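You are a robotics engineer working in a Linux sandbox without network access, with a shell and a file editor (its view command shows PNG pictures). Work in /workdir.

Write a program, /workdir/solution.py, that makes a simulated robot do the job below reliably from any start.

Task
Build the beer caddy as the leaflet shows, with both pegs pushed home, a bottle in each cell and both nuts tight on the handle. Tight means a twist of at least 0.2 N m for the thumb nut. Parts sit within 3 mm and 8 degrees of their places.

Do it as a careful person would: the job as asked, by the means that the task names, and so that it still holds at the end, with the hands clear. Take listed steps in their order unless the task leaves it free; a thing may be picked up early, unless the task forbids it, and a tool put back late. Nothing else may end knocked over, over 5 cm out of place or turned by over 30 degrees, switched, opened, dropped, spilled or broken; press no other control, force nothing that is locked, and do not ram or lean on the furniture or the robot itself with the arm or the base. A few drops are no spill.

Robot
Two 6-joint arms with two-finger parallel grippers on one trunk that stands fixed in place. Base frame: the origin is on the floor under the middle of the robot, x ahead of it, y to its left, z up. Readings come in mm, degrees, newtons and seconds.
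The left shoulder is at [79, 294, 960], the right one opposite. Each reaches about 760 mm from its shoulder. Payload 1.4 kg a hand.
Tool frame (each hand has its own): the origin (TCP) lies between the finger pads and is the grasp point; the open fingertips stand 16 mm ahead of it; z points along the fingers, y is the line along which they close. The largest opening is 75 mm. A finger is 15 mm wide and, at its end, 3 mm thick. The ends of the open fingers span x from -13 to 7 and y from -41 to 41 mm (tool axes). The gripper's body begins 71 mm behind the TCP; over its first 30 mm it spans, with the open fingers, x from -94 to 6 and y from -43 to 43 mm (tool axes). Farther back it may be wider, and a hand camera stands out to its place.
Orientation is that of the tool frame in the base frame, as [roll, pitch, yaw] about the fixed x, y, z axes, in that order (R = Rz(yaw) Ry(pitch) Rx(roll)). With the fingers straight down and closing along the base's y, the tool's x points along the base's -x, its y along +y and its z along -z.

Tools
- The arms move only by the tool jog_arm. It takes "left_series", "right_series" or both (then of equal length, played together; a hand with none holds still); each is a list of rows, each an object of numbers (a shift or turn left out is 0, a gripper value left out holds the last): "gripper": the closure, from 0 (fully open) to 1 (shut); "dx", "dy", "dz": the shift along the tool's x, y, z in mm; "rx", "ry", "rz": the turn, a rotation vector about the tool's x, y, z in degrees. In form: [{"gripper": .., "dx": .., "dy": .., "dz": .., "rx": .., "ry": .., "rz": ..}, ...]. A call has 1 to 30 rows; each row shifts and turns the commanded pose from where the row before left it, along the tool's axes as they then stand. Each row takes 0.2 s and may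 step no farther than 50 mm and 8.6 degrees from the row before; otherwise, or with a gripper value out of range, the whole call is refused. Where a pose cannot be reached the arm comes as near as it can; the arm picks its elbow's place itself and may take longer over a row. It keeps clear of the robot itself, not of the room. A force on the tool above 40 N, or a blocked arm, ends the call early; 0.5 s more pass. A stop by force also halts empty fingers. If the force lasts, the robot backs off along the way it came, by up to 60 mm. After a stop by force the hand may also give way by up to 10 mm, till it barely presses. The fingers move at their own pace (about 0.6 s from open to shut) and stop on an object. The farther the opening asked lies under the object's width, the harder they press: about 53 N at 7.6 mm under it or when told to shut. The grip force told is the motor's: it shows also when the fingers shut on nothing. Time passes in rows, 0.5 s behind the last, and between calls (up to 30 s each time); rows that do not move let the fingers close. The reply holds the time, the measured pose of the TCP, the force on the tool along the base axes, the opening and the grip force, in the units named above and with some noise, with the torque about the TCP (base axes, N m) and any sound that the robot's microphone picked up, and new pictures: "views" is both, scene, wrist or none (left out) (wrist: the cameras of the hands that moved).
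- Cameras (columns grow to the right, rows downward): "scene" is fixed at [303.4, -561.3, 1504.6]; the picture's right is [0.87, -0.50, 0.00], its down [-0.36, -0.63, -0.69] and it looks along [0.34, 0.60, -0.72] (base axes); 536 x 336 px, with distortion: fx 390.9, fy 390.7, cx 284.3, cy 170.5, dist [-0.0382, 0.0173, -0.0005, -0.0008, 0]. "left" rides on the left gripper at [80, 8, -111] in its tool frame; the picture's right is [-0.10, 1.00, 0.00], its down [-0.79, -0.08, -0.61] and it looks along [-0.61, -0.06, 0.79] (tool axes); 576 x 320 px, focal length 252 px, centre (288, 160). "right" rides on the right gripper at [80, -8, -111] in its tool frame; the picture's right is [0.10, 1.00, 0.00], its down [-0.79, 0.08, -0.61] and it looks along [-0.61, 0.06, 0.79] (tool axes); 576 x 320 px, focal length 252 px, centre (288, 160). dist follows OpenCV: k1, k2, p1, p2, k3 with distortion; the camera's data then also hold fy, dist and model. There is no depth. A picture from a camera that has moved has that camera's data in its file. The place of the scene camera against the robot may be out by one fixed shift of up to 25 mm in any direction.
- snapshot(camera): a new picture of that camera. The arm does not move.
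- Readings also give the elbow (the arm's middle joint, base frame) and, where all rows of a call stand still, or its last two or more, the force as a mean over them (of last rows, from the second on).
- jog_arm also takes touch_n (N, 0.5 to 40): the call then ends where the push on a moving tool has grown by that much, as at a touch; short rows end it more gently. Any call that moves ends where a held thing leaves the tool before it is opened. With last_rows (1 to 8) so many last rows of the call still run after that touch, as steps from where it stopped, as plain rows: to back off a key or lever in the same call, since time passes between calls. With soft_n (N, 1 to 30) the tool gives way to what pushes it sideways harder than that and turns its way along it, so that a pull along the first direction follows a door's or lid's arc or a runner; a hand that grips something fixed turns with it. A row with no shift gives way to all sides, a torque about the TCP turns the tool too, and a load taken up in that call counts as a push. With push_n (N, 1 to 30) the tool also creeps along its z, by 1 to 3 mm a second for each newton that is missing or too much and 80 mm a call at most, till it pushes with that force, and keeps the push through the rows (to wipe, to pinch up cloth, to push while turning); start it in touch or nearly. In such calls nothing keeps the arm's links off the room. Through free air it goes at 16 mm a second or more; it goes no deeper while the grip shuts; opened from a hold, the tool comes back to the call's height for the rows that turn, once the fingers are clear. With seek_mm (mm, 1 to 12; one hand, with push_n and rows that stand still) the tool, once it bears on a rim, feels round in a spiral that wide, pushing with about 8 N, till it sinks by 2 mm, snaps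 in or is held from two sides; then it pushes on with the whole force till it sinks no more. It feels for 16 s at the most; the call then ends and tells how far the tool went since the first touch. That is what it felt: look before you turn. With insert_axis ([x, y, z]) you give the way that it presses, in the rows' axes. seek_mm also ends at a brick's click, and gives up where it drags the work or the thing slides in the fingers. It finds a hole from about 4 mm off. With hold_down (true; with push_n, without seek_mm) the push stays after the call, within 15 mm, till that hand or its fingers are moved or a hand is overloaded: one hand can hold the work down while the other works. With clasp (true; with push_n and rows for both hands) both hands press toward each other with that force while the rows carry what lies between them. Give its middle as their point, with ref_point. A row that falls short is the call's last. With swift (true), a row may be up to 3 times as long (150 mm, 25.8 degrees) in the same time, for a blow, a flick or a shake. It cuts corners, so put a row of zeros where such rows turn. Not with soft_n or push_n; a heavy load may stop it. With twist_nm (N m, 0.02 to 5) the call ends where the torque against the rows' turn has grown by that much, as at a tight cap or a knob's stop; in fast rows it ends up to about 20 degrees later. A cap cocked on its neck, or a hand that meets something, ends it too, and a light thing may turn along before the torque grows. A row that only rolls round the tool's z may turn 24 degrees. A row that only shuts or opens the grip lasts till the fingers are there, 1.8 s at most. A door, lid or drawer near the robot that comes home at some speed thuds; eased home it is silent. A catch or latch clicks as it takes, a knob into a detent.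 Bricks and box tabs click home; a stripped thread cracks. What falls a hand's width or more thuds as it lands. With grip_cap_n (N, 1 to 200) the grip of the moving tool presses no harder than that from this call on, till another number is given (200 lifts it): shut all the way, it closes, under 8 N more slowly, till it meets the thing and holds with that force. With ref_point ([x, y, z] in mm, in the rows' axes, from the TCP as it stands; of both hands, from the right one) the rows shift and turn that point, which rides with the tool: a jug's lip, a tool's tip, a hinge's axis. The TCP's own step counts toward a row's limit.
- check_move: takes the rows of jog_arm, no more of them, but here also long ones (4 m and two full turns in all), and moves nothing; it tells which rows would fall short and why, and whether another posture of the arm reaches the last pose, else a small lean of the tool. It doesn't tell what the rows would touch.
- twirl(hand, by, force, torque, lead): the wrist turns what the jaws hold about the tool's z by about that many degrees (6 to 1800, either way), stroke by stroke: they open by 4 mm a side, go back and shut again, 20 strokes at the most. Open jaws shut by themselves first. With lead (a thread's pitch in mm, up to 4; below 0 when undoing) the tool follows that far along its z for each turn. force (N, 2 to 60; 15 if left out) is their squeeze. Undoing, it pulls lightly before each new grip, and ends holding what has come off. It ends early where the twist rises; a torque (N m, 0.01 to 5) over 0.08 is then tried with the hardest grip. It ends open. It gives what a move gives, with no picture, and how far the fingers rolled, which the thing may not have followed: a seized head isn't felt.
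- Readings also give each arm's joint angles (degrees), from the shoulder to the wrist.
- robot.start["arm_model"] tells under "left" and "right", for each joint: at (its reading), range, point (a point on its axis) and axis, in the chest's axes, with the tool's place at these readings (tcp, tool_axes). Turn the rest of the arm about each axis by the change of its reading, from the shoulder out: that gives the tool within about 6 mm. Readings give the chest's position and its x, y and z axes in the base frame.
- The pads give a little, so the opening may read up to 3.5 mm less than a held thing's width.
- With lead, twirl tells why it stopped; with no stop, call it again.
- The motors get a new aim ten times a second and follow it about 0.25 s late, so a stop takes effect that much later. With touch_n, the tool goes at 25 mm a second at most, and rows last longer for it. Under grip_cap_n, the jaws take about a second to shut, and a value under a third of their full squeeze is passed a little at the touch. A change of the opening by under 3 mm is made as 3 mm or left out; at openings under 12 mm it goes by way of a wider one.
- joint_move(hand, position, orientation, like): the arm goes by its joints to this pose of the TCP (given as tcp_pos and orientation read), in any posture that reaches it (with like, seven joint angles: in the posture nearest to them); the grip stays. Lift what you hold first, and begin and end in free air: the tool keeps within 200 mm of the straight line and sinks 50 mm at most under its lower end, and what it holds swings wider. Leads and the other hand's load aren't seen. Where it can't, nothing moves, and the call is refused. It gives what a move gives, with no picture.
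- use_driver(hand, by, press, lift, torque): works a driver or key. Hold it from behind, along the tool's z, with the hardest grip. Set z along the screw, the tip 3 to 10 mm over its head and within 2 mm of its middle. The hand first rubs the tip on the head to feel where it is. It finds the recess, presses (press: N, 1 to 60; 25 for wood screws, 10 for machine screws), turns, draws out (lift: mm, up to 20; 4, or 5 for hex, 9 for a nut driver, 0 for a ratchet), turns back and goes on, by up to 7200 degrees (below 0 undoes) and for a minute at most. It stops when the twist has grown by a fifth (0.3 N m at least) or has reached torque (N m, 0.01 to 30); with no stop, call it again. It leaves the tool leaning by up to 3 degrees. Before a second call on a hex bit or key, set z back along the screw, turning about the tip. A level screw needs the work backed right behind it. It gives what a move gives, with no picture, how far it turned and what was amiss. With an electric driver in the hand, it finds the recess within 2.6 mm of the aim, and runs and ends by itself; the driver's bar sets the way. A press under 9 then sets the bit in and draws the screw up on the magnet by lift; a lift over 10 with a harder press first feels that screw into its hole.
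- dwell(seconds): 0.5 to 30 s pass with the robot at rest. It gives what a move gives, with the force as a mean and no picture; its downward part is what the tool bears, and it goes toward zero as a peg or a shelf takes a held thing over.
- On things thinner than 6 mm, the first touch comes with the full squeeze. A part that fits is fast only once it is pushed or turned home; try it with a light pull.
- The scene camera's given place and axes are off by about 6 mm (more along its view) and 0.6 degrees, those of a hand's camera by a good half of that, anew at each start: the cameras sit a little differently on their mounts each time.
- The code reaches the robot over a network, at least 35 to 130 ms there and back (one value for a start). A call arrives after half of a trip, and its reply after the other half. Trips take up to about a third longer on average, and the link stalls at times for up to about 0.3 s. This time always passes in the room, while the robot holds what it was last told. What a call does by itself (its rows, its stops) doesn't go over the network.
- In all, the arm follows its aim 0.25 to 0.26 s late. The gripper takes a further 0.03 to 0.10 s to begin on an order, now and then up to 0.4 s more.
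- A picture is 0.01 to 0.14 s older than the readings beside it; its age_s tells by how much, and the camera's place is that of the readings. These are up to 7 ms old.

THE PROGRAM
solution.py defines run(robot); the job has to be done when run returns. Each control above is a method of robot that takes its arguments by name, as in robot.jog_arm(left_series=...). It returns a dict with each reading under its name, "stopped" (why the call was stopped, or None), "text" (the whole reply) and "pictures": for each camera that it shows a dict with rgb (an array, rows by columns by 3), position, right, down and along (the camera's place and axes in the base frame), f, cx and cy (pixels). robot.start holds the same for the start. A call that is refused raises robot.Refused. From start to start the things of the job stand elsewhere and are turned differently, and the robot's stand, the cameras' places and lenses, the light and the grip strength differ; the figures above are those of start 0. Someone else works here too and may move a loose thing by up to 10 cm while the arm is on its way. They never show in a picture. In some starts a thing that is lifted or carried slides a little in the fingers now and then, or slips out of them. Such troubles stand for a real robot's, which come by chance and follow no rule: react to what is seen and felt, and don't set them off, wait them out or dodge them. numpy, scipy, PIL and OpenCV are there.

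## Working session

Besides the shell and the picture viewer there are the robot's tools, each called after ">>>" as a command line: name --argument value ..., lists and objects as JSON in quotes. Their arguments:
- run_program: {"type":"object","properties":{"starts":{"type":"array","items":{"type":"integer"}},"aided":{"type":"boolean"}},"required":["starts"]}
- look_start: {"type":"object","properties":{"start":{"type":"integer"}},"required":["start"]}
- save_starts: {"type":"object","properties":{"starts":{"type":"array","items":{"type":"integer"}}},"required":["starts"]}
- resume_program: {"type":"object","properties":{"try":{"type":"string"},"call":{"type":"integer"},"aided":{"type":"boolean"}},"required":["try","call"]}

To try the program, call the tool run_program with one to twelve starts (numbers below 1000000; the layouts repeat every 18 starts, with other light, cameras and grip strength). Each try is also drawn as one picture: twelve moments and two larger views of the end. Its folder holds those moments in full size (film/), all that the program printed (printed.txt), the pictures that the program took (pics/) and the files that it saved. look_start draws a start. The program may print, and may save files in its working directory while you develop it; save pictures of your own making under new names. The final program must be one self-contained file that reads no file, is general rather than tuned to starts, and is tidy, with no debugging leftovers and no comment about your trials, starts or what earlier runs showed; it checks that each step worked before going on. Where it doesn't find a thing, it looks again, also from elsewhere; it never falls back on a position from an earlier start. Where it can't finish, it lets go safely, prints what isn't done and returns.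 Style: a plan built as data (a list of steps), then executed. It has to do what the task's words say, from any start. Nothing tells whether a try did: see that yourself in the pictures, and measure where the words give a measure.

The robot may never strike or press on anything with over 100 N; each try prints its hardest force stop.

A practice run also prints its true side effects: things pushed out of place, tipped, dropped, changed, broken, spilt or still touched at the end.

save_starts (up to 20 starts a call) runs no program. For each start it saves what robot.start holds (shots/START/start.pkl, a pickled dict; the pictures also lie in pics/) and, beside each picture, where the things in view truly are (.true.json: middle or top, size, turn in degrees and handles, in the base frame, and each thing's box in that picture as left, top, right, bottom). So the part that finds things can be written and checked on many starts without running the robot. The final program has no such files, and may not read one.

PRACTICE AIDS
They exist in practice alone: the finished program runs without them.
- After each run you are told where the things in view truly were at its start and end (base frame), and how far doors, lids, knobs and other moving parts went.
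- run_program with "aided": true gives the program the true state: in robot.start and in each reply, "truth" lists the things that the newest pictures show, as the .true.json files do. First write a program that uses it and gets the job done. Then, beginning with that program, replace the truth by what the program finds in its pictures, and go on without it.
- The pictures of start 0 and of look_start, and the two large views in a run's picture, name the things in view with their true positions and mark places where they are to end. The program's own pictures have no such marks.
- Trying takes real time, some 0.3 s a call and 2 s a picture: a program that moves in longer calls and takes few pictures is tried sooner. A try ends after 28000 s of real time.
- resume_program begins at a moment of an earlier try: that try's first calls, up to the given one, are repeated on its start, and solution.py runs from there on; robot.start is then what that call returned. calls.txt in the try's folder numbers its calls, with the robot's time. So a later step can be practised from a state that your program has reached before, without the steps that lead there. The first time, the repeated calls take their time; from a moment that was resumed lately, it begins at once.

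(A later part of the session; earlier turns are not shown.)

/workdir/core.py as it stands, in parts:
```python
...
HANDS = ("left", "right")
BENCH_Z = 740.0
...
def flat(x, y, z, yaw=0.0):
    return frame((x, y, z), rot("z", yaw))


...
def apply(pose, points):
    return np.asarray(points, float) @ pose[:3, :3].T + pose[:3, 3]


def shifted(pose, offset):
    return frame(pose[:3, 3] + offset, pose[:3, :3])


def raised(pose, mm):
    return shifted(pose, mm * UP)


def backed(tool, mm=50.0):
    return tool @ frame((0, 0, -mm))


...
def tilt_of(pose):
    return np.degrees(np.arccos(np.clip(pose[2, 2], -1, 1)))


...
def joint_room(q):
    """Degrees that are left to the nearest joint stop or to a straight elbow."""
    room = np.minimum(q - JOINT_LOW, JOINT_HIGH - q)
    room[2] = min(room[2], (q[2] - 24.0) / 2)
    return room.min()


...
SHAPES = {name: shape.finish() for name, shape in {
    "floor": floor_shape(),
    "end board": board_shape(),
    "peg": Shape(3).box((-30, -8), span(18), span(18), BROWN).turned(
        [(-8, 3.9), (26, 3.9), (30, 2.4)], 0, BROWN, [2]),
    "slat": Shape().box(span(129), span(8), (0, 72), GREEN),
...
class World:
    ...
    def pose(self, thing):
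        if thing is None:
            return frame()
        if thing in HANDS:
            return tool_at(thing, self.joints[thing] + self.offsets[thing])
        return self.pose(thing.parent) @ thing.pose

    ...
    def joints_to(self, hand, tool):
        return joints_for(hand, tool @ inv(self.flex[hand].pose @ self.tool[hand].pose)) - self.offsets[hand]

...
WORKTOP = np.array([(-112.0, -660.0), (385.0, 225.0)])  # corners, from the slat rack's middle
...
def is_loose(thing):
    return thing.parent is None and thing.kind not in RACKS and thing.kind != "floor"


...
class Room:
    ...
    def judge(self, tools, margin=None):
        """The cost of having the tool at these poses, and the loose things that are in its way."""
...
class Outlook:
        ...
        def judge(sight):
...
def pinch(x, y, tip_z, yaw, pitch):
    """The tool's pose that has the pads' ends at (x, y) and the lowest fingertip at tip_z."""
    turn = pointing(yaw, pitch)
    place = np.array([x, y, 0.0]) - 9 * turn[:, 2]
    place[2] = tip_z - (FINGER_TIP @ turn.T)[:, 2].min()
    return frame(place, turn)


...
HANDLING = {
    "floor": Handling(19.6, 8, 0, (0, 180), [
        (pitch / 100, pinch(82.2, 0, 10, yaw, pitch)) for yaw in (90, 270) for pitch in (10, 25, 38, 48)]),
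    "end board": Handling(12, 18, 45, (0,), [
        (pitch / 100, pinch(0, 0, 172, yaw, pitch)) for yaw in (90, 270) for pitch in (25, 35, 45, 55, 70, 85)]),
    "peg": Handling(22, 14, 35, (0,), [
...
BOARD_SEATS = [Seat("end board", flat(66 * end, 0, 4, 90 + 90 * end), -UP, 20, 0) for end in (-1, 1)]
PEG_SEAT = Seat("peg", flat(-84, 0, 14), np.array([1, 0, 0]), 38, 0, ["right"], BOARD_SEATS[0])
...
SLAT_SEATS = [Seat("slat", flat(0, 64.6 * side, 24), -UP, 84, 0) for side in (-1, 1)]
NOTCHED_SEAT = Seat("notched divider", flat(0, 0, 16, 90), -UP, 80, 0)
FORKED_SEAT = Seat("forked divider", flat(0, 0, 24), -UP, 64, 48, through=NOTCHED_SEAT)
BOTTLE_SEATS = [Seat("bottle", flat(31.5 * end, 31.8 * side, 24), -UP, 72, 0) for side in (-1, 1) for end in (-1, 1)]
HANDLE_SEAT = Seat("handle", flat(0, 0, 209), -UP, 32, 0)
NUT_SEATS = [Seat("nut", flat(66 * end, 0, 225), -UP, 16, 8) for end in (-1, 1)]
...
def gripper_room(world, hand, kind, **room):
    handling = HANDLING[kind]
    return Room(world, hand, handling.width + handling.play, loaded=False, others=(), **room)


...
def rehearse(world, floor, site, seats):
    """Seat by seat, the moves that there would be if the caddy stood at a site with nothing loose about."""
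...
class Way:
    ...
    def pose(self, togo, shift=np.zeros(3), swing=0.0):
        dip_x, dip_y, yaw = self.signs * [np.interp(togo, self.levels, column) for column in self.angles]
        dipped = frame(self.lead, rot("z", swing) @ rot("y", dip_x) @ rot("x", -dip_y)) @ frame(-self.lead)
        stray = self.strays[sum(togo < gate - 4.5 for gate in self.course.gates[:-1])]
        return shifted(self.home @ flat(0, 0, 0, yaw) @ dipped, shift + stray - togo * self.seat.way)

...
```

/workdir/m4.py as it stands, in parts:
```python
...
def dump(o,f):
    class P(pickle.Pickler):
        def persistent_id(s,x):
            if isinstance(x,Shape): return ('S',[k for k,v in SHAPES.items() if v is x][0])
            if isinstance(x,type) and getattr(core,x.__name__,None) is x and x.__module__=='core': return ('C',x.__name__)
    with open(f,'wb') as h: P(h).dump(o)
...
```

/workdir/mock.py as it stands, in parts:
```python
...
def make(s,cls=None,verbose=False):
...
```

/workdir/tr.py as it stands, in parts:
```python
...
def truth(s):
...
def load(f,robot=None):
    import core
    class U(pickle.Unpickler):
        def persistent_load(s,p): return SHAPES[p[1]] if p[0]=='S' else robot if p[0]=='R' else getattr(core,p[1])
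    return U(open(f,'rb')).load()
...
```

```bash
cd /workdir && sed -n 1,198p src/p1_geometry.py | sed -n 95,198p; sed -n 1,175p src/p6_planning.py
```

```text
    rotation = from_rotvec(turn)
    return frame(point + rotation @ (pose[:3, 3] - point), rotation @ pose[:3, :3])


def yaw_of(pose):
    return np.degrees(np.arctan2(pose[1, 0], pose[0, 0]))


def tilt_of(pose):
    return np.degrees(np.arccos(np.clip(pose[2, 2], -1, 1)))


def wrap(degrees, period=360.0):
    return (degrees + period / 2) % period - period / 2


def norm(vector):
    return float(np.linalg.norm(vector))


def unit(vectors):
    return vectors / np.maximum(np.linalg.norm(vectors, axis=-1, keepdims=True), 1e-9)


def pointing(yaw=0.0, pitch=0.0, roll=0.0):
    """Tool axes with the fingers down, then swung forward by pitch and turned by yaw."""
    return rot("z", yaw) @ rot("y", -pitch) @ rot("x", roll) @ np.diag([-1.0, 1.0, -1.0])


# ---------------------------------------------------------------- the arms' kinematics

JOINT_LOW = np.array([-148.0, -88.0, 2.0, -88.0, 2.0, -118.0])
JOINT_HIGH = np.array([173.0, 118.0, 161.0, 88.0, 178.0, 118.0])
FLANGE_TO_TOOL = np.array([[0.0, 0.0, 1.0], [0.0, 1.0, 0.0], [-1.0, 0.0, 0.0]])
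WRIST_TO_TCP = np.array([166.3, 0.0, -44.0])
UPPER_ARM, FOREARM, WRIST_LINK = 264.0, np.array([245.0, 0.0, 60.0]), 74.0


def side_of(hand):
    return 1.0 if hand == "left" else -1.0


def other(hand):
    return HANDS[hand == "left"]


def arm_base(hand):
    return np.array([60.0, 300.0 * side_of(hand), 960.0])


def chain(hand, q):
    """The tool's pose, and each joint's place and axis, at the joint angles q."""
    s = side_of(hand)
    r1 = rot("z", -s * q[0])
    r2 = r1 @ rot("y", q[1])
    r3 = r2 @ rot("y", q[2] - 90)
    r4 = r3 @ rot("y", q[3])
    r5 = r4 @ rot("z", s * (q[4] - 90))
    r6 = r5 @ rot("x", -s * q[5])
    base = arm_base(hand)
    shoulder = base + 20 * r1[:, 0]
    elbow = shoulder + UPPER_ARM * r2[:, 2]
    bend = elbow + r3 @ FOREARM
    wrist = bend + WRIST_LINK * r4[:, 0]
    tool = frame(wrist + r6 @ WRIST_TO_TCP, r6 @ FLANGE_TO_TOOL)
    places = np.array([base, shoulder, elbow, bend, wrist, wrist])
    axes = np.array([-s * UP, r1[:, 1], r1[:, 1], r1[:, 1], s * r4[:, 2], -s * r5[:, 0]])
    return tool, places, axes


def link_frame(start, end, axis):
    along = unit(end - start)
    return frame((start + end) / 2, np.c_[along, axis, np.cross(along, axis)])


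def tool_at(hand, q):
    return chain(hand, q)[0]


def joints_for(hand, tool):
    """Joint angles for a pose of the tool; beyond the reach, those of the straight arm."""
    s = side_of(hand)
    flange = tool[:3, :3] @ FLANGE_TO_TOOL.T
    wrist = tool[:3, 3] - flange @ WRIST_TO_TCP - arm_base(hand)
    swing = np.degrees(np.arctan2(wrist[1], wrist[0]))
    local = rot("z", -swing) @ flange
    side = np.degrees(np.arcsin(np.clip(local[1, 0], -1, 1)))
    dip = np.arctan2(-local[2, 0], local[0, 0])
    rest = (rot("y", np.degrees(dip)) @ rot("z", side)).T @ local
    roll = np.degrees(np.arctan2(rest[2, 1], rest[1, 1]))
    out = np.hypot(wrist[0], wrist[1]) - 20 - WRIST_LINK * np.cos(dip)
    up = wrist[2] + WRIST_LINK * np.sin(dip)
    a, b, d = UPPER_ARM, norm(FOREARM), max(np.hypot(out, up), 20.0)
    lean = np.arctan2(out, up) - np.arccos(np.clip((a * a + d * d - b * b) / (2 * a * d), -1, 1))
    elbow = np.arccos(np.clip((d * d - a * a - b * b) / (2 * a * b), -1, 1)) + np.arctan2(60, 245)
    q2, q3 = np.degrees(lean), np.degrees(elbow)
    return np.array([-s * swing, q2, q3, np.degrees(dip) - q2 - q3 + 90, 90 + s * side, -s * roll])


def joint_room(q):
    """Degrees that are left to the nearest joint stop or to a straight elbow."""
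    room = np.minimum(q - JOINT_LOW, JOINT_HIGH - q)
    room[2] = min(room[2], (q[2] - 24.0) / 2)
    return room.min()


# ---------------------------------------------------------------- room to move, ways and viewpoints

LEVERS = np.array([8.0, 8.0, 7.0, 4.5, 3.2, 2.2])  # mm that the hand goes for a degree of each joint
ARMS_APART = 26.0  # the robot keeps this much more between its arms
TRUNK = (Shape().box((-300, 60), span(440), (0, 1100), ROBOT).box((-300, 163), span(1100), (780, 874), ROBOT)
         .box((0, 118), span(104, 300), (874, 1002), ROBOT).box((0, 118), span(104, -300), (874, 1002), ROBOT).finish())
# From the slat rack's middle: the bench; the wall, leaflet, brewing gear and hoses that border the work;
# and the space in which a bottle may stand that has not been found.
BENCH = Shape().box((-112, 600), (-1500, 225), (-60, -9), GREY).finish()
BORDER = (Shape().box((-600, 600), (225, 300), (-700, 900), GREY).box((520, 600), (-1500, 225), (0, 900), GREY)
          .prism([(345, 0), (440, 300), (520, 300), (520, 0)], 1, -500, 90, GREY)
          .box((178, 520), (-1500, -594), (0, 135), GREY).box((215, 520), (-1500, -680), (0, 300), GREY)
          .box((-66, 118), (-1500, -656), (0, 9), GREY).prism(ring(38, 16, (-27, -656)), 2, 0, 9, GREY)
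          .prism(ring(38, 16, (79, -656)), 2, 0, 9, GREY).finish())
UNSEEN = Shape().box(*WORKTOP.T, (0, 168), GREY).finish()


@functools.cache
def skin(shape, spacing):
    """Points all over a shape's surface."""
    points = [shape.corners]
    for piece in shape.solids:
        for a, b, c in piece.corners[ConvexHull(piece.corners).simplices]:
            n = int(2 * max(norm(a - b), norm(b - c), norm(c - a)) / spacing) + 1
            i, j = np.triu_indices(n + 1)
            points.append(a + np.outer(i, b - a) / n + np.outer(j - i, c - a) / n)
    points = np.vstack(points)
    first = np.unique(np.floor(points / spacing), axis=0, return_index=True)[1]
    return np.unique(np.vstack([shape.corners, points[first]]).round(1), axis=0)


def skins(bodies, spacing=11.0):
    return [apply(pose, skin(shape, spacing)) for shape, pose in bodies]


class Solids:
    """Bodies packed for quick questions about distances and lines of sight."""

    def __init__(self, bodies):
        pieces = [(number, piece, pose) for number, (shape, pose) in enumerate(bodies)
                  for piece in shape.solids if piece.material != HOLE]
        normals = [piece.normals @ pose[:3, :3].T for _, piece, pose in pieces]
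        offsets = [piece.offsets + turned @ pose[:3, 3] for (_, piece, pose), turned in zip(pieces, normals)]
        corners = [apply(pose, piece.corners) for _, piece, pose in pieces]
        self.low, self.high = np.array([c.min(0) for c in corners]), np.array([c.max(0) for c in corners])
        self.size, self.owner = len(bodies), np.array([number for number, *_ in pieces])
        self.counts = np.array([len(turned) for turned in normals])
        self.planes = np.c_[np.vstack(normals), -np.concatenate(offsets)].astype(np.float32)

    def near(self, points, reach):
        chosen = ((self.low < points.max(0) + reach) & (self.high > points.min(0) - reach)).all(1)
        counts = self.counts[chosen]
        return self.owner[chosen], self.planes[np.repeat(chosen, self.counts)], np.cumsum(counts) - counts

    def gaps(self, points, most=40.0):
        """For each body, how near the nearest of the points comes to it."""
        owner, planes, starts = self.near(points, most)
        gaps = np.full(self.size, most)
        if len(starts):
            heights = planes[:, :3] @ points.T.astype(np.float32) + planes[:, 3:]
            np.minimum.at(gaps, owner, np.maximum.reduceat(heights, starts).min(1))
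        return gaps

    def in_sight(self, eye, points):
        _, planes, starts = self.near(np.vstack([points, eye]), 0)
        if not len(starts):
            return np.ones(len(points), bool)
        rate = planes[:, :3] @ (points - eye - 2 * unit(points - eye)).T.astype(np.float32)
        cross = -(planes[:, :3] @ eye + planes[:, 3])[:, None] / np.where(np.abs(rate) < 1e-6, 1e-6, rate)
        entry = np.maximum.reduceat(np.where(rate < 0, cross, 0), starts)
        leave = np.minimum.reduceat(np.where(rate >= 0, cross, 1), starts)
        return ~(np.maximum(entry, 0) < np.minimum(leave, 1)).any(0)


class Room:
    """The space that one arm has among all that it must not touch.

    loaded: with what the hand carries; others: the joint angles to reckon with for the other arm."""

    def __init__(self, world, hand, opening=None, ignore=(), extra=(), loaded=True, others=None):
        self.world, self.hand, held = world, hand, world.held(hand)
        self.load = [(held.shape, held.pose)] if held and loaded else []
        self.gripper = gripper_bodies(hand, world.opening[hand] if opening is None else opening)
        self.parts = skins(self.gripper + self.load)
        self.things = [thing for thing in world.things if thing is not held and thing not in ignore]
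        self.bodies = [(thing.shape, world.pose(thing)) for thing in self.things] + list(extra)
        arm = [body for joints in ([world.joints[other(hand)]] if others is None else others)
               for body in world.arm_bodies(other(hand), joints, world.opening[other(hand)])]
        self.other_arm = slice(len(self.bodies), len(self.bodies) + len(arm))
        self.bodies += arm
        if world.bench is not None:
            self.bodies += [(BORDER, world.bench), (BENCH, world.bench)]
        unseen = [(UNSEEN, world.bench)] * (sum(bottle.found_from is None for bottle in world.all("bottle")) < 4)
        if world.bench is None:
            unseen = [(UNSEEN, raised(AHEAD, 75))]
        self.solids, self.trunk = Solids(self.bodies + unseen), Solids([(TRUNK, frame())])
        self.overlooked = None

    def overlook(self, thing):
        """Until further notice, this thing is the one to be touched."""
        self.overlooked = self.things.index(thing) if thing in self.things else None

    def gaps(self, joints):
        tool = self.world.tool_for(self.hand, joints)
        _, places, axes = chain(self.hand, joints + self.world.offsets[self.hand])
        wrist = apply(link_frame(places[3], places[4], axes[1]), skin(SHAPES["wrist"], 16.0))
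        links = np.vstack([np.linspace(places[2], places[3], 7), places[4], (places[3] + places[4]) / 2])
        most = 40.0 + ARMS_APART * (self.other_arm.stop > self.other_arm.start)
        gaps = [self.solids.gaps(apply(tool, points), most) for points in self.parts]
        gaps = np.min(gaps + [self.solids.gaps(links, most + 42) - 42, self.solids.gaps(wrist, most + 6) - 6], axis=0)
        gaps[self.other_arm] -= ARMS_APART
        if self.overlooked is not None:
            gaps[self.overlooked] = gaps.max()
        as_read = apply(tool_at(self.hand, joints), np.vstack(self.parts[2:4]))  # the robot guards its body by the readings
        return np.append(gaps, min(self.trunk.gaps(as_read)[0] + 2, self.trunk.gaps(links, 85.0)[0] - 45))

    def clearance(self, joints):
        return float(self.gaps(joints).min())

    def judge(self, tools, margin=None):
        """The cost of having the tool at these poses, and the loose things that are in its way."""
        margin = margin or self.world.margin
        joints = [self.world.joints_to(self.hand, tool) for tool in tools]
        spare = min(map(joint_room, joints))
        if spare < margin - 1.5:
            return np.inf, []
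        gaps = np.min([self.gaps(angles) for angles in joints], axis=0)
        loose = [n for n, thing in enumerate(self.things) if is_loose(thing) and gaps[n] < margin + 3]
        free = np.delete(gaps, loose).min()
        cost = 4 / (min(spare, 20) + 1) + 6 / min(free, 20) + 3 * len(loose) if free >= margin else np.inf
        return cost, [self.things[n] for n in loose]

    def way_out(self, joints, enough=24.0):
        """Joint angles along the straight line that best leads the hand out of a tight place."""
        tool, now = self.world.tool_for(self.hand, joints), self.gaps(joints)
        best, back = (min(now.min(), enough), []), -tool[:3, 2]
        for direction in unit(np.vstack([back, UP, back + UP, back + UP + lift(ring(1.5, 8), 2, 0)])):
            way = []
            while len(way) < 15 and best[0] < enough - len(way) / 5:
                way = way + [self.world.joints_to(self.hand, shifted(tool, 10 * (len(way) + 1) * direction))]
                gaps = self.gaps(way[-1])
                if joint_room(way[-1]) < min(joint_room(joints), 0) or (gaps < np.minimum(now, 7) - 1.5).any():
                    break
                best = max(best, (min(gaps.min(), enough) - len(way) / 5, way), key=lambda entry: entry[0])
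        return best[1]

    def way(self, start, goal):
        """Joint angles that lead from start to goal by straight stretches, as clear of everything as can be."""
        if joint_room(goal) < -1.5:
            raise NoWay(f"the {self.hand} arm does not reach so far")
        out, back = [start] + self.way_out(start, 18), [goal] + self.way_out(goal, 18)
        way = self.search(start, goal, 22.0, 0)
        for margin in (22.0, 10.0):
            middle = None if way else self.search(out[-1], back[-1], margin, 400)
            way = out[:-1] + middle + back[-2::-1] if middle else way
        if not way:
            raise NoWay(f"the {self.hand} arm has no free way")
        return way

    def search(self, start, goal, margin, turns):
        ends = [(end, self.gaps(end) - 1.5) for end in (start, goal)]

        def tilt(joints):
            return tilt_of(self.world.tool_for(self.hand, joints) @ self.load[0][1]) if self.load else 0

        def reach(a, b):
            """How far along the stretch from a to b the arm is free."""
            length, share = max(norm((b - a) * LEVERS), 1e-6), 0.0
            while share < 1:
                joints = a + share * (b - a)
                need = np.min([gaps + margin / 150 * norm((joints - end) * LEVERS) for end, gaps in ends], axis=0)
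                spare = (self.gaps(joints) - np.minimum(need, margin)).min()
                if spare < 0 or tilt(joints) > most_tilt:
```

```bash
cd /workdir && cat > k1.py <<'EOF'
from mock import *
import sys
FAR=flat(84,0,14,180)
for s in eval(sys.argv[1]):
    b=make(s,Builder); w=b.world; fl=b.floor
    print('layout',s,'rack',w.bench[:2,3].round(),'nearest',max(w.bench[0, 3] + WORKTOP[0, 0] + 85, 350))
    loose=[t for t in w.things if is_loose(t) or t is fl or t.kind in('end board',)]
    for withslats in (1,0):
      gone=loose+[t for t in w.things if not withslats and t.kind in('slat','forked divider','notched divider')]
      for yaw in (120,105,90,75):
        print(' slats in rack',withslats,'yaw',yaw)
        for y in w.bench[1,3]-np.array([212,240,270,300]):
            row=''
            for x in range(350,561,30):
                site=flat(x,y,BENCH_Z,yaw)
                extra=[(SHAPES['floor'],site)]+[(SHAPES['end board'],site@q.pose) for q in BOARD_SEATS]
                cell=''
                for hand,P,way in (('left',FAR,-1),('right',PEG_SEAT.pose,1)):
                    room=gripper_room(w,hand,'peg',ignore=gone,extra=extra)
                    best=0
                    for far in (12,58):
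                        for gy,p in [(0,p) for p in (39,42,46,52,58)]+[(180,-p) for p in (30,33,36,42,50,58)]:
                            g=pinch(-24,0,-6,gy,p)
                            tools=[site@shifted(P,[-way*mm,0,0])@g for mm in (far,0)]; tools+=[backed(tools[-1],25)]
                            if room.judge(tools,2.5)[0]<np.inf: best=far; break
                    cell+={0:'.',12:hand[0],58:hand[0].upper()}[best]
                row+=' '+cell
            print('  y %4.0f'%y,row)
EOF
OMP_NUM_THREADS=1 python k1.py "[13,9]"
```

```text
layout 13 rack [362. 220.] nearest 350
 slats in rack 1 yaw 120
  y    8  .R .R .R .R .. .. .. ..
  y  -20  lR lR .R .r .. .. .. ..
  y  -50  LR lR .R .r .. .. .. ..
  y  -80  L. Lr Lr .r .. .. .. ..
 slats in rack 1 yaw 105
  y    8  .R .R .R .R .R lR L. L.
  y  -20  .r .R .R .R .R .R L. L.
  y  -50  .. .R .R .R .r .r L. L.
  y  -80  .. .r .r .r .r .r L. L.
 slats in rack 1 yaw 90
  y    8  .R .R .R .R LR LR LR LR
  y  -20  .r .r .r lR LR LR LR LR
  y  -50  .. l. .. lR LR LR Lr Lr
  y  -80  .. L. .. Lr Lr LR Lr Lr
 slats in rack 1 yaw 75
  y    8  .R lr .r Lr Lr Lr .R .R
  y  -20  .R l. L. L. Lr Lr .R .R
  y  -50  .. l. L. L. L. Lr .R .R
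  y  -80  .r L. L. L. L. LR .R .R
 slats in rack 0 yaw 120
  y    8  lR lR lR lR l. L. L. L.
  y  -20  lR LR LR Lr L. L. L. L.
  y  -50  LR LR LR Lr L. L. L. L.
  y  -80  Lr Lr Lr Lr L. L. L. L.
 slats in rack 0 yaw 105
  y    8  lR lR lR lR lR LR L. L.
  y  -20  lR lR lR lR LR LR L. L.
  y  -50  LR LR LR LR Lr Lr L. L.
  y  -80  LR LR LR Lr Lr Lr L. L.
 slats in rack 0 yaw 90
  y    8  lR lR lR lR LR LR LR LR
  y  -20  lR lR lR LR LR LR LR LR
  y  -50  LR LR LR LR LR LR Lr Lr
  y  -80  LR LR LR LR LR LR Lr Lr
 slats in rack 0 yaw 75
  y    8  lR lR LR LR LR LR .R .R
  y  -20  lR LR LR LR LR LR .R .R
  y  -50  LR LR LR LR LR LR .R .R
  y  -80  LR LR LR LR LR LR .R .R
layout 9 rack [462. 270.] nearest 435.0
 slats in rack 1 yaw 120
  y   58  .R lR LR Lr .. .. .. ..
  y   30  lr LR LR LR l. l. .. ..
  y    0  lr Lr LR LR L. l. .. ..
  y  -30  l. L. Lr Lr L. L. .. ..
 slats in rack 1 yaw 105
  y   58  LR LR .R .R .R .R .. ..
  y   30  Lr Lr Lr .r .R .R .. ..
  y    0  L. L. L. l. .R .R .. ..
  y  -30  L. L. L. L. .r .r .. ..
 slats in rack 1 yaw 90
  y   58  LR .R .R .R .R .R .R .R
  y   30  LR .R .r .r .r .r lr lR
  y    0  LR lR .. .. .. .. L. lR
  y  -30  LR Lr .. .. .. .. Lr Lr
 slats in rack 1 yaw 75
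  y   58  .R .R .R .R .r .r .r .r
  y   30  .R .R .R .R l. l. .. ..
  y    0  .R .R .R .R L. l. .. ..
  y  -30  .R .R .R .r L. L. .. ..
 slats in rack 0 yaw 120
  y   58  .R lR LR Lr l. l. l. l.
  y   30  lR LR LR LR L. L. L. L.
  y    0  lR LR LR LR L. L. L. L.
  y  -30  lR LR LR Lr L. L. L. L.
 slats in rack 0 yaw 105
  y   58  LR LR LR lR lR lR l. l.
  y   30  LR LR LR LR lR lR l. L.
  y    0  LR LR LR LR LR LR L. L.
  y  -30  LR LR LR LR LR LR L. L.
 slats in rack 0 yaw 90
  y   58  LR lR lR lR lR lR lR LR
  y   30  LR lR lR lR lR lR lR LR
  y    0  LR LR LR LR LR LR LR LR
  y  -30  LR LR LR LR LR LR LR LR
 slats in rack 0 yaw 75
  y   58  lR lR lR lR lR lR .R .R
  y   30  LR lR lR lR LR lR .R .R
  y    0  LR LR LR LR LR LR .R .R
  y  -30  LR LR LR LR LR LR .R .R
```

```bash
cd /workdir && cat > k2.py <<'EOF'
from mock import *
import sys,pickle
FAR=flat(84,0,14,180)
seen={}
for s in range(18):
    tr=truth(s); r=[T for n,T in tr if n=='slat rack'][0]; st=[T for n,T in tr if n=='divider stand'][0]
    seen.setdefault(tuple(r[:2,3].round()),[]).append(s)
print(seen, WORKTOP)
G=[pinch(-24,0,-6,gy,p) for gy,p in [(0,p) for p in (39,42,46,52,58)]+[(180,-p) for p in (30,33,36,42,50,58)]]
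out={}
for rack,ss in list(seen.items())[int(sys.argv[1])::2]:
    b=make(ss[0],Builder); w=b.world; fl=b.floor
    gone=[t for t in w.things if is_loose(t) or t is fl or t.kind in('end board',)]
    good=[]
    for yaw in range(40,146,7):
        for y in w.bench[1,3]-np.arange(200,350,15):
            for x in range(330,600,20):
                site=flat(x,y,BENCH_Z,yaw); ok=[]
                extra=[(SHAPES['floor'],site)]+[(SHAPES['end board'],site@q.pose) for q in BOARD_SEATS]
                for hand,P,way in (('left',FAR,-1),('right',PEG_SEAT.pose,1)):
                    room=None
                    for k,g in enumerate(G):
                        tools=[site@shifted(P,[-way*mm,0,0])@g for mm in (48,0)]; tools+=[backed(tools[-1],25)]
                        if min(joint_room(w.joints_to(hand,t)) for t in tools)<2.5: continue
                        room=room or gripper_room(w,hand,'peg',ignore=gone,extra=extra)
                        c=room.judge(tools,4)[0]
                        if c<np.inf: ok.append((k,round(c,1))); break
                    else: break
                if len(ok)==2: good.append((x,y,yaw,ok))
    out[rack]=good
    print(rack,ss,'nearest',w.bench[0,3]+WORKTOP[0,0]+85,len(good))
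    for yaw in sorted({g[2] for g in good}):
        a=np.array([g[:2] for g in good if g[2]==yaw]); print('   yaw',yaw,len(a),'x',a[:,0].min(),a[:,0].max(),'dy',(a[:,1].min()-rack[1]).round(),(a[:,1].max()-rack[1]).round(),flush=True)
pickle.dump(out,open(f'k2_{sys.argv[1]}.pkl','wb'))
EOF
export OMP_NUM_THREADS=1; (timeout 560 python k2.py 0 > k2a.out 2>&1 &) ; timeout 560 python k2.py 1 > k2b.out 2>&1; sleep 5; cat k2a.out; tail -n +3 k2b.out
```

```text
{(np.float64(412.0), np.float64(320.0)): [0], (np.float64(462.0), np.float64(320.0)): [1], (np.float64(412.0), np.float64(220.0)): [2], (np.float64(362.0), np.float64(270.0)): [3, 14], (np.float64(362.0), np.float64(320.0)): [4, 17], (np.float64(312.0), np.float64(270.0)): [5], (np.float64(462.0), np.float64(220.0)): [6], (np.float64(312.0), np.float64(370.0)): [7, 10], (np.float64(362.0), np.float64(220.0)): [8, 13, 15], (np.float64(462.0), np.float64(270.0)): [9], (np.float64(412.0), np.float64(270.0)): [11], (np.float64(362.0), np.float64(370.0)): [12, 16]} [[-112. -660.]
 [ 385.  225.]]
(np.float64(412.0), np.float64(320.0)) [0] nearest 385.0 75
   yaw 54 3 x 390.0 390.0 dy -290.0 -260.0
   yaw 61 9 x 390.0 430.0 dy -335.0 -275.0
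   yaw 68 5 x 370.0 410.0 dy -335.0 -275.0
   yaw 82 9 x 530.0 550.0 dy -335.0 -215.0
   yaw 89 25 x 490.0 570.0 dy -335.0 -200.0
   yaw 96 5 x 550.0 550.0 dy -260.0 -200.0
   yaw 103 2 x 330.0 330.0 dy -215.0 -200.0
   yaw 110 5 x 330.0 410.0 dy -290.0 -200.0
   yaw 117 9 x 370.0 430.0 dy -305.0 -200.0
   yaw 124 3 x 410.0 410.0 dy -290.0 -260.0
(np.float64(412.0), np.float64(220.0)) [2] nearest 385.0 80
   yaw 61 16 x 390.0 430.0 dy -335.0 -230.0
   yaw 68 7 x 370.0 470.0 dy -335.0 -200.0
   yaw 82 14 x 510.0 550.0 dy -290.0 -200.0
   yaw 89 24 x 490.0 570.0 dy -320.0 -200.0
   yaw 96 5 x 550.0 550.0 dy -260.0 -200.0
   yaw 103 2 x 330.0 330.0 dy -215.0 -200.0
   yaw 110 3 x 350.0 410.0 dy -290.0 -200.0
   yaw 117 3 x 370.0 390.0 dy -245.0 -230.0
   yaw 124 6 x 370.0 390.0 dy -290.0 -230.0
(np.float64(362.0), np.float64(320.0)) [4, 17] nearest 335.0 107
   yaw 54 1 x 390.0 390.0 dy -290.0 -290.0
   yaw 61 5 x 370.0 390.0 dy -305.0 -260.0
   yaw 68 3 x 350.0 370.0 dy -290.0 -275.0
   yaw 75 5 x 490.0 510.0 dy -305.0 -260.0
   yaw 82 29 x 470.0 550.0 dy -335.0 -200.0
   yaw 89 38 x 450.0 570.0 dy -335.0 -200.0
   yaw 96 23 x 470.0 550.0 dy -305.0 -200.0
   yaw 117 1 x 390.0 390.0 dy -290.0 -290.0
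   yaw 124 2 x 410.0 410.0 dy -290.0 -275.0
(np.float64(462.0), np.float64(220.0)) [6] nearest 435.0 96
   yaw 61 10 x 390.0 430.0 dy -335.0 -275.0
   yaw 68 5 x 430.0 470.0 dy -335.0 -275.0
   yaw 82 6 x 330.0 550.0 dy -335.0 -200.0
   yaw 89 29 x 330.0 570.0 dy -335.0 -200.0
   yaw 96 16 x 330.0 370.0 dy -335.0 -200.0
   yaw 103 10 x 330.0 390.0 dy -305.0 -200.0
   yaw 110 8 x 350.0 410.0 dy -215.0 -200.0
   yaw 117 10 x 370.0 430.0 dy -245.0 -200.0
   yaw 124 2 x 390.0 390.0 dy -245.0 -230.0
(np.float64(362.0), np.float64(220.0)) [8, 13, 15] nearest 335.0 125
   yaw 61 14 x 390.0 430.0 dy -305.0 -215.0
   yaw 68 5 x 370.0 470.0 dy -290.0 -200.0
   yaw 75 5 x 490.0 510.0 dy -305.0 -200.0
   yaw 82 36 x 450.0 550.0 dy -335.0 -200.0
   yaw 89 36 x 450.0 570.0 dy -305.0 -200.0
   yaw 96 23 x 470.0 550.0 dy -305.0 -200.0
   yaw 124 6 x 370.0 390.0 dy -305.0 -260.0
(np.float64(462.0), np.float64(320.0)) [1] nearest 435.0 100
   yaw 61 6 x 390.0 430.0 dy -335.0 -320.0
   yaw 68 5 x 430.0 470.0 dy -335.0 -275.0
   yaw 82 4 x 330.0 330.0 dy -335.0 -290.0
   yaw 89 29 x 330.0 570.0 dy -335.0 -200.0
   yaw 96 14 x 330.0 370.0 dy -335.0 -200.0
   yaw 103 10 x 330.0 390.0 dy -305.0 -200.0
   yaw 110 11 x 330.0 410.0 dy -230.0 -200.0
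   yaw 117 18 x 370.0 450.0 dy -290.0 -200.0
   yaw 124 3 x 410.0 410.0 dy -290.0 -260.0
(np.float64(362.0), np.float64(270.0)) [3, 14] nearest 335.0 111
   yaw 61 6 x 390.0 410.0 dy -305.0 -260.0
   yaw 68 1 x 370.0 370.0 dy -290.0 -290.0
   yaw 75 6 x 490.0 510.0 dy -305.0 -200.0
   yaw 82 33 x 470.0 550.0 dy -335.0 -200.0
   yaw 89 38 x 450.0 570.0 dy -335.0 -200.0
   yaw 96 23 x 470.0 550.0 dy -305.0 -200.0
   yaw 117 2 x 370.0 390.0 dy -290.0 -290.0
   yaw 124 2 x 390.0 390.0 dy -305.0 -290.0
(np.float64(312.0), np.float64(270.0)) [5] nearest 285.0 164
   yaw 75 28 x 450.0 510.0 dy -335.0 -200.0
   yaw 82 46 x 430.0 550.0 dy -335.0 -200.0
   yaw 89 45 x 390.0 570.0 dy -335.0 -200.0
   yaw 96 30 x 450.0 550.0 dy -260.0 -200.0
   yaw 103 15 x 470.0 510.0 dy -260.0 -200.0
(np.float64(312.0), np.float64(370.0)) [7, 10] nearest 285.0 128
   yaw 54 3 x 370.0 390.0 dy -305.0 -290.0
   yaw 61 1 x 350.0 350.0 dy -290.0 -290.0
   yaw 75 11 x 450.0 510.0 dy -335.0 -275.0
   yaw 82 32 x 430.0 530.0 dy -335.0 -215.0
   yaw 89 42 x 390.0 570.0 dy -335.0 -200.0
   yaw 96 26 x 450.0 550.0 dy -260.0 -200.0
   yaw 103 13 x 470.0 510.0 dy -260.0 -200.0
(np.float64(462.0), np.float64(270.0)) [9] nearest 435.0 105
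   yaw 61 11 x 390.0 430.0 dy -335.0 -275.0
   yaw 68 5 x 430.0 470.0 dy -335.0 -275.0
   yaw 82 4 x 330.0 330.0 dy -335.0 -290.0
   yaw 89 29 x 330.0 570.0 dy -335.0 -200.0
   yaw 96 16 x 330.0 370.0 dy -335.0 -200.0
   yaw 103 10 x 330.0 390.0 dy -305.0 -200.0
   yaw 110 9 x 330.0 410.0 dy -215.0 -200.0
   yaw 117 17 x 390.0 450.0 dy -290.0 -200.0
   yaw 124 4 x 410.0 410.0 dy -245.0 -200.0
(np.float64(362.0), np.float64(370.0)) [12, 16] nearest 335.0 95
   yaw 54 6 x 370.0 390.0 dy -320.0 -290.0
   yaw 61 8 x 350.0 390.0 dy -305.0 -260.0
   yaw 75 2 x 490.0 510.0 dy -305.0 -305.0
   yaw 82 23 x 470.0 530.0 dy -335.0 -215.0
   yaw 89 35 x 450.0 570.0 dy -335.0 -200.0
   yaw 96 19 x 470.0 550.0 dy -305.0 -200.0
   yaw 117 1 x 390.0 390.0 dy -290.0 -290.0
   yaw 124 1 x 410.0 410.0 dy -305.0 -305.0
```

```bash
cd /workdir && cat > k3.py <<'EOF'
from mock import *
import sys,pickle
good={**pickle.load(open('k2_0.pkl','rb')),**pickle.load(open('k2_1.pkl','rb'))}
seats=[*BOARD_SEATS,*SLAT_SEATS,NOTCHED_SEAT,FORKED_SEAT,*BOTTLE_SEATS,HANDLE_SEAT,*NUT_SEATS]
def strokes(w,site):
    out=''
    for seat in NUT_SEATS:
        place=apply(site,seat.pose[:3,3]); best=(0,'')
        for hand in HANDS:
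            for cost,grip in HANDLING['nut'].grips:
                n=0
                for turn in range(180,-181,-10):
                    tool=flat(*place,turn)@grip
                    n=n+1 if min(joint_room(w.joints_to(hand,t)) for t in(raised(tool,-7),backed(tool,25)))>4.5 else 0
                    best=max(best,(min(n,14),-round(180-tilt_of(grip)),hand[0]))
        out+=' %s'%(best,)
    return out
for s in eval(sys.argv[1]):
    b=make(s,Builder); w=b.world; fl=b.floor; w.margin=4; rack=tuple(w.bench[:2,3].round()); print(s,rack)
    near=max(w.bench[0,3]+WORKTOP[0,0]+85,350)
    G=[g for g in good[rack] if g[0]>=near-5]; rnd=np.random.default_rng(0)
    for i in sorted(rnd.permutation(len(G))[:22],key=lambda i:(G[i][2],G[i][0])):
        x,y,yaw,ok=G[i]; site=flat(x,y,BENCH_Z,yaw)
        row=' '.join((m[0].hand[0]+'%.1f'%m[0].cost if m else ' -- ') for m in rehearse(w,fl,site,seats))
        print(' ',x,int(y-rack[1]),yaw,[(k,float(c)) for k,c in ok],row,strokes(w,site),flush=True)
EOF
export OMP_NUM_THREADS=1; (timeout 560 python k3.py "[13,7]" > k2a.out 2>&1 &) ; timeout 560 python k3.py "[1,2]" > k2b.out 2>&1; sleep 8; cat k2a.out k2b.out
```

```text
13 (np.float64(362.0), np.float64(220.0))
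Traceback (most recent call last):
  File "/workdir/k3.py", line 25, in <module>
    print(' ',x,int(y-rack[1]),yaw,[(k,float(c)) for k,c in ok],row,strokes(w,site),flush=True)
                                                                    ~~~~~~~^^^^^^^^
  File "/workdir/k3.py", line 15, in strokes
    best=max(best,(min(n,14),-round(180-tilt_of(grip)),hand[0]))
TypeError: '>' not supported between instances of 'int' and 'str'
1 (np.float64(462.0), np.float64(320.0))
Traceback (most recent call last):
  File "/workdir/k3.py", line 25, in <module>
    print(' ',x,int(y-rack[1]),yaw,[(k,float(c)) for k,c in ok],row,strokes(w,site),flush=True)
                                                                    ~~~~~~~^^^^^^^^
  File "/workdir/k3.py", line 15, in strokes
    best=max(best,(min(n,14),-round(180-tilt_of(grip)),hand[0]))
TypeError: '>' not supported between instances of 'int' and 'str'
```

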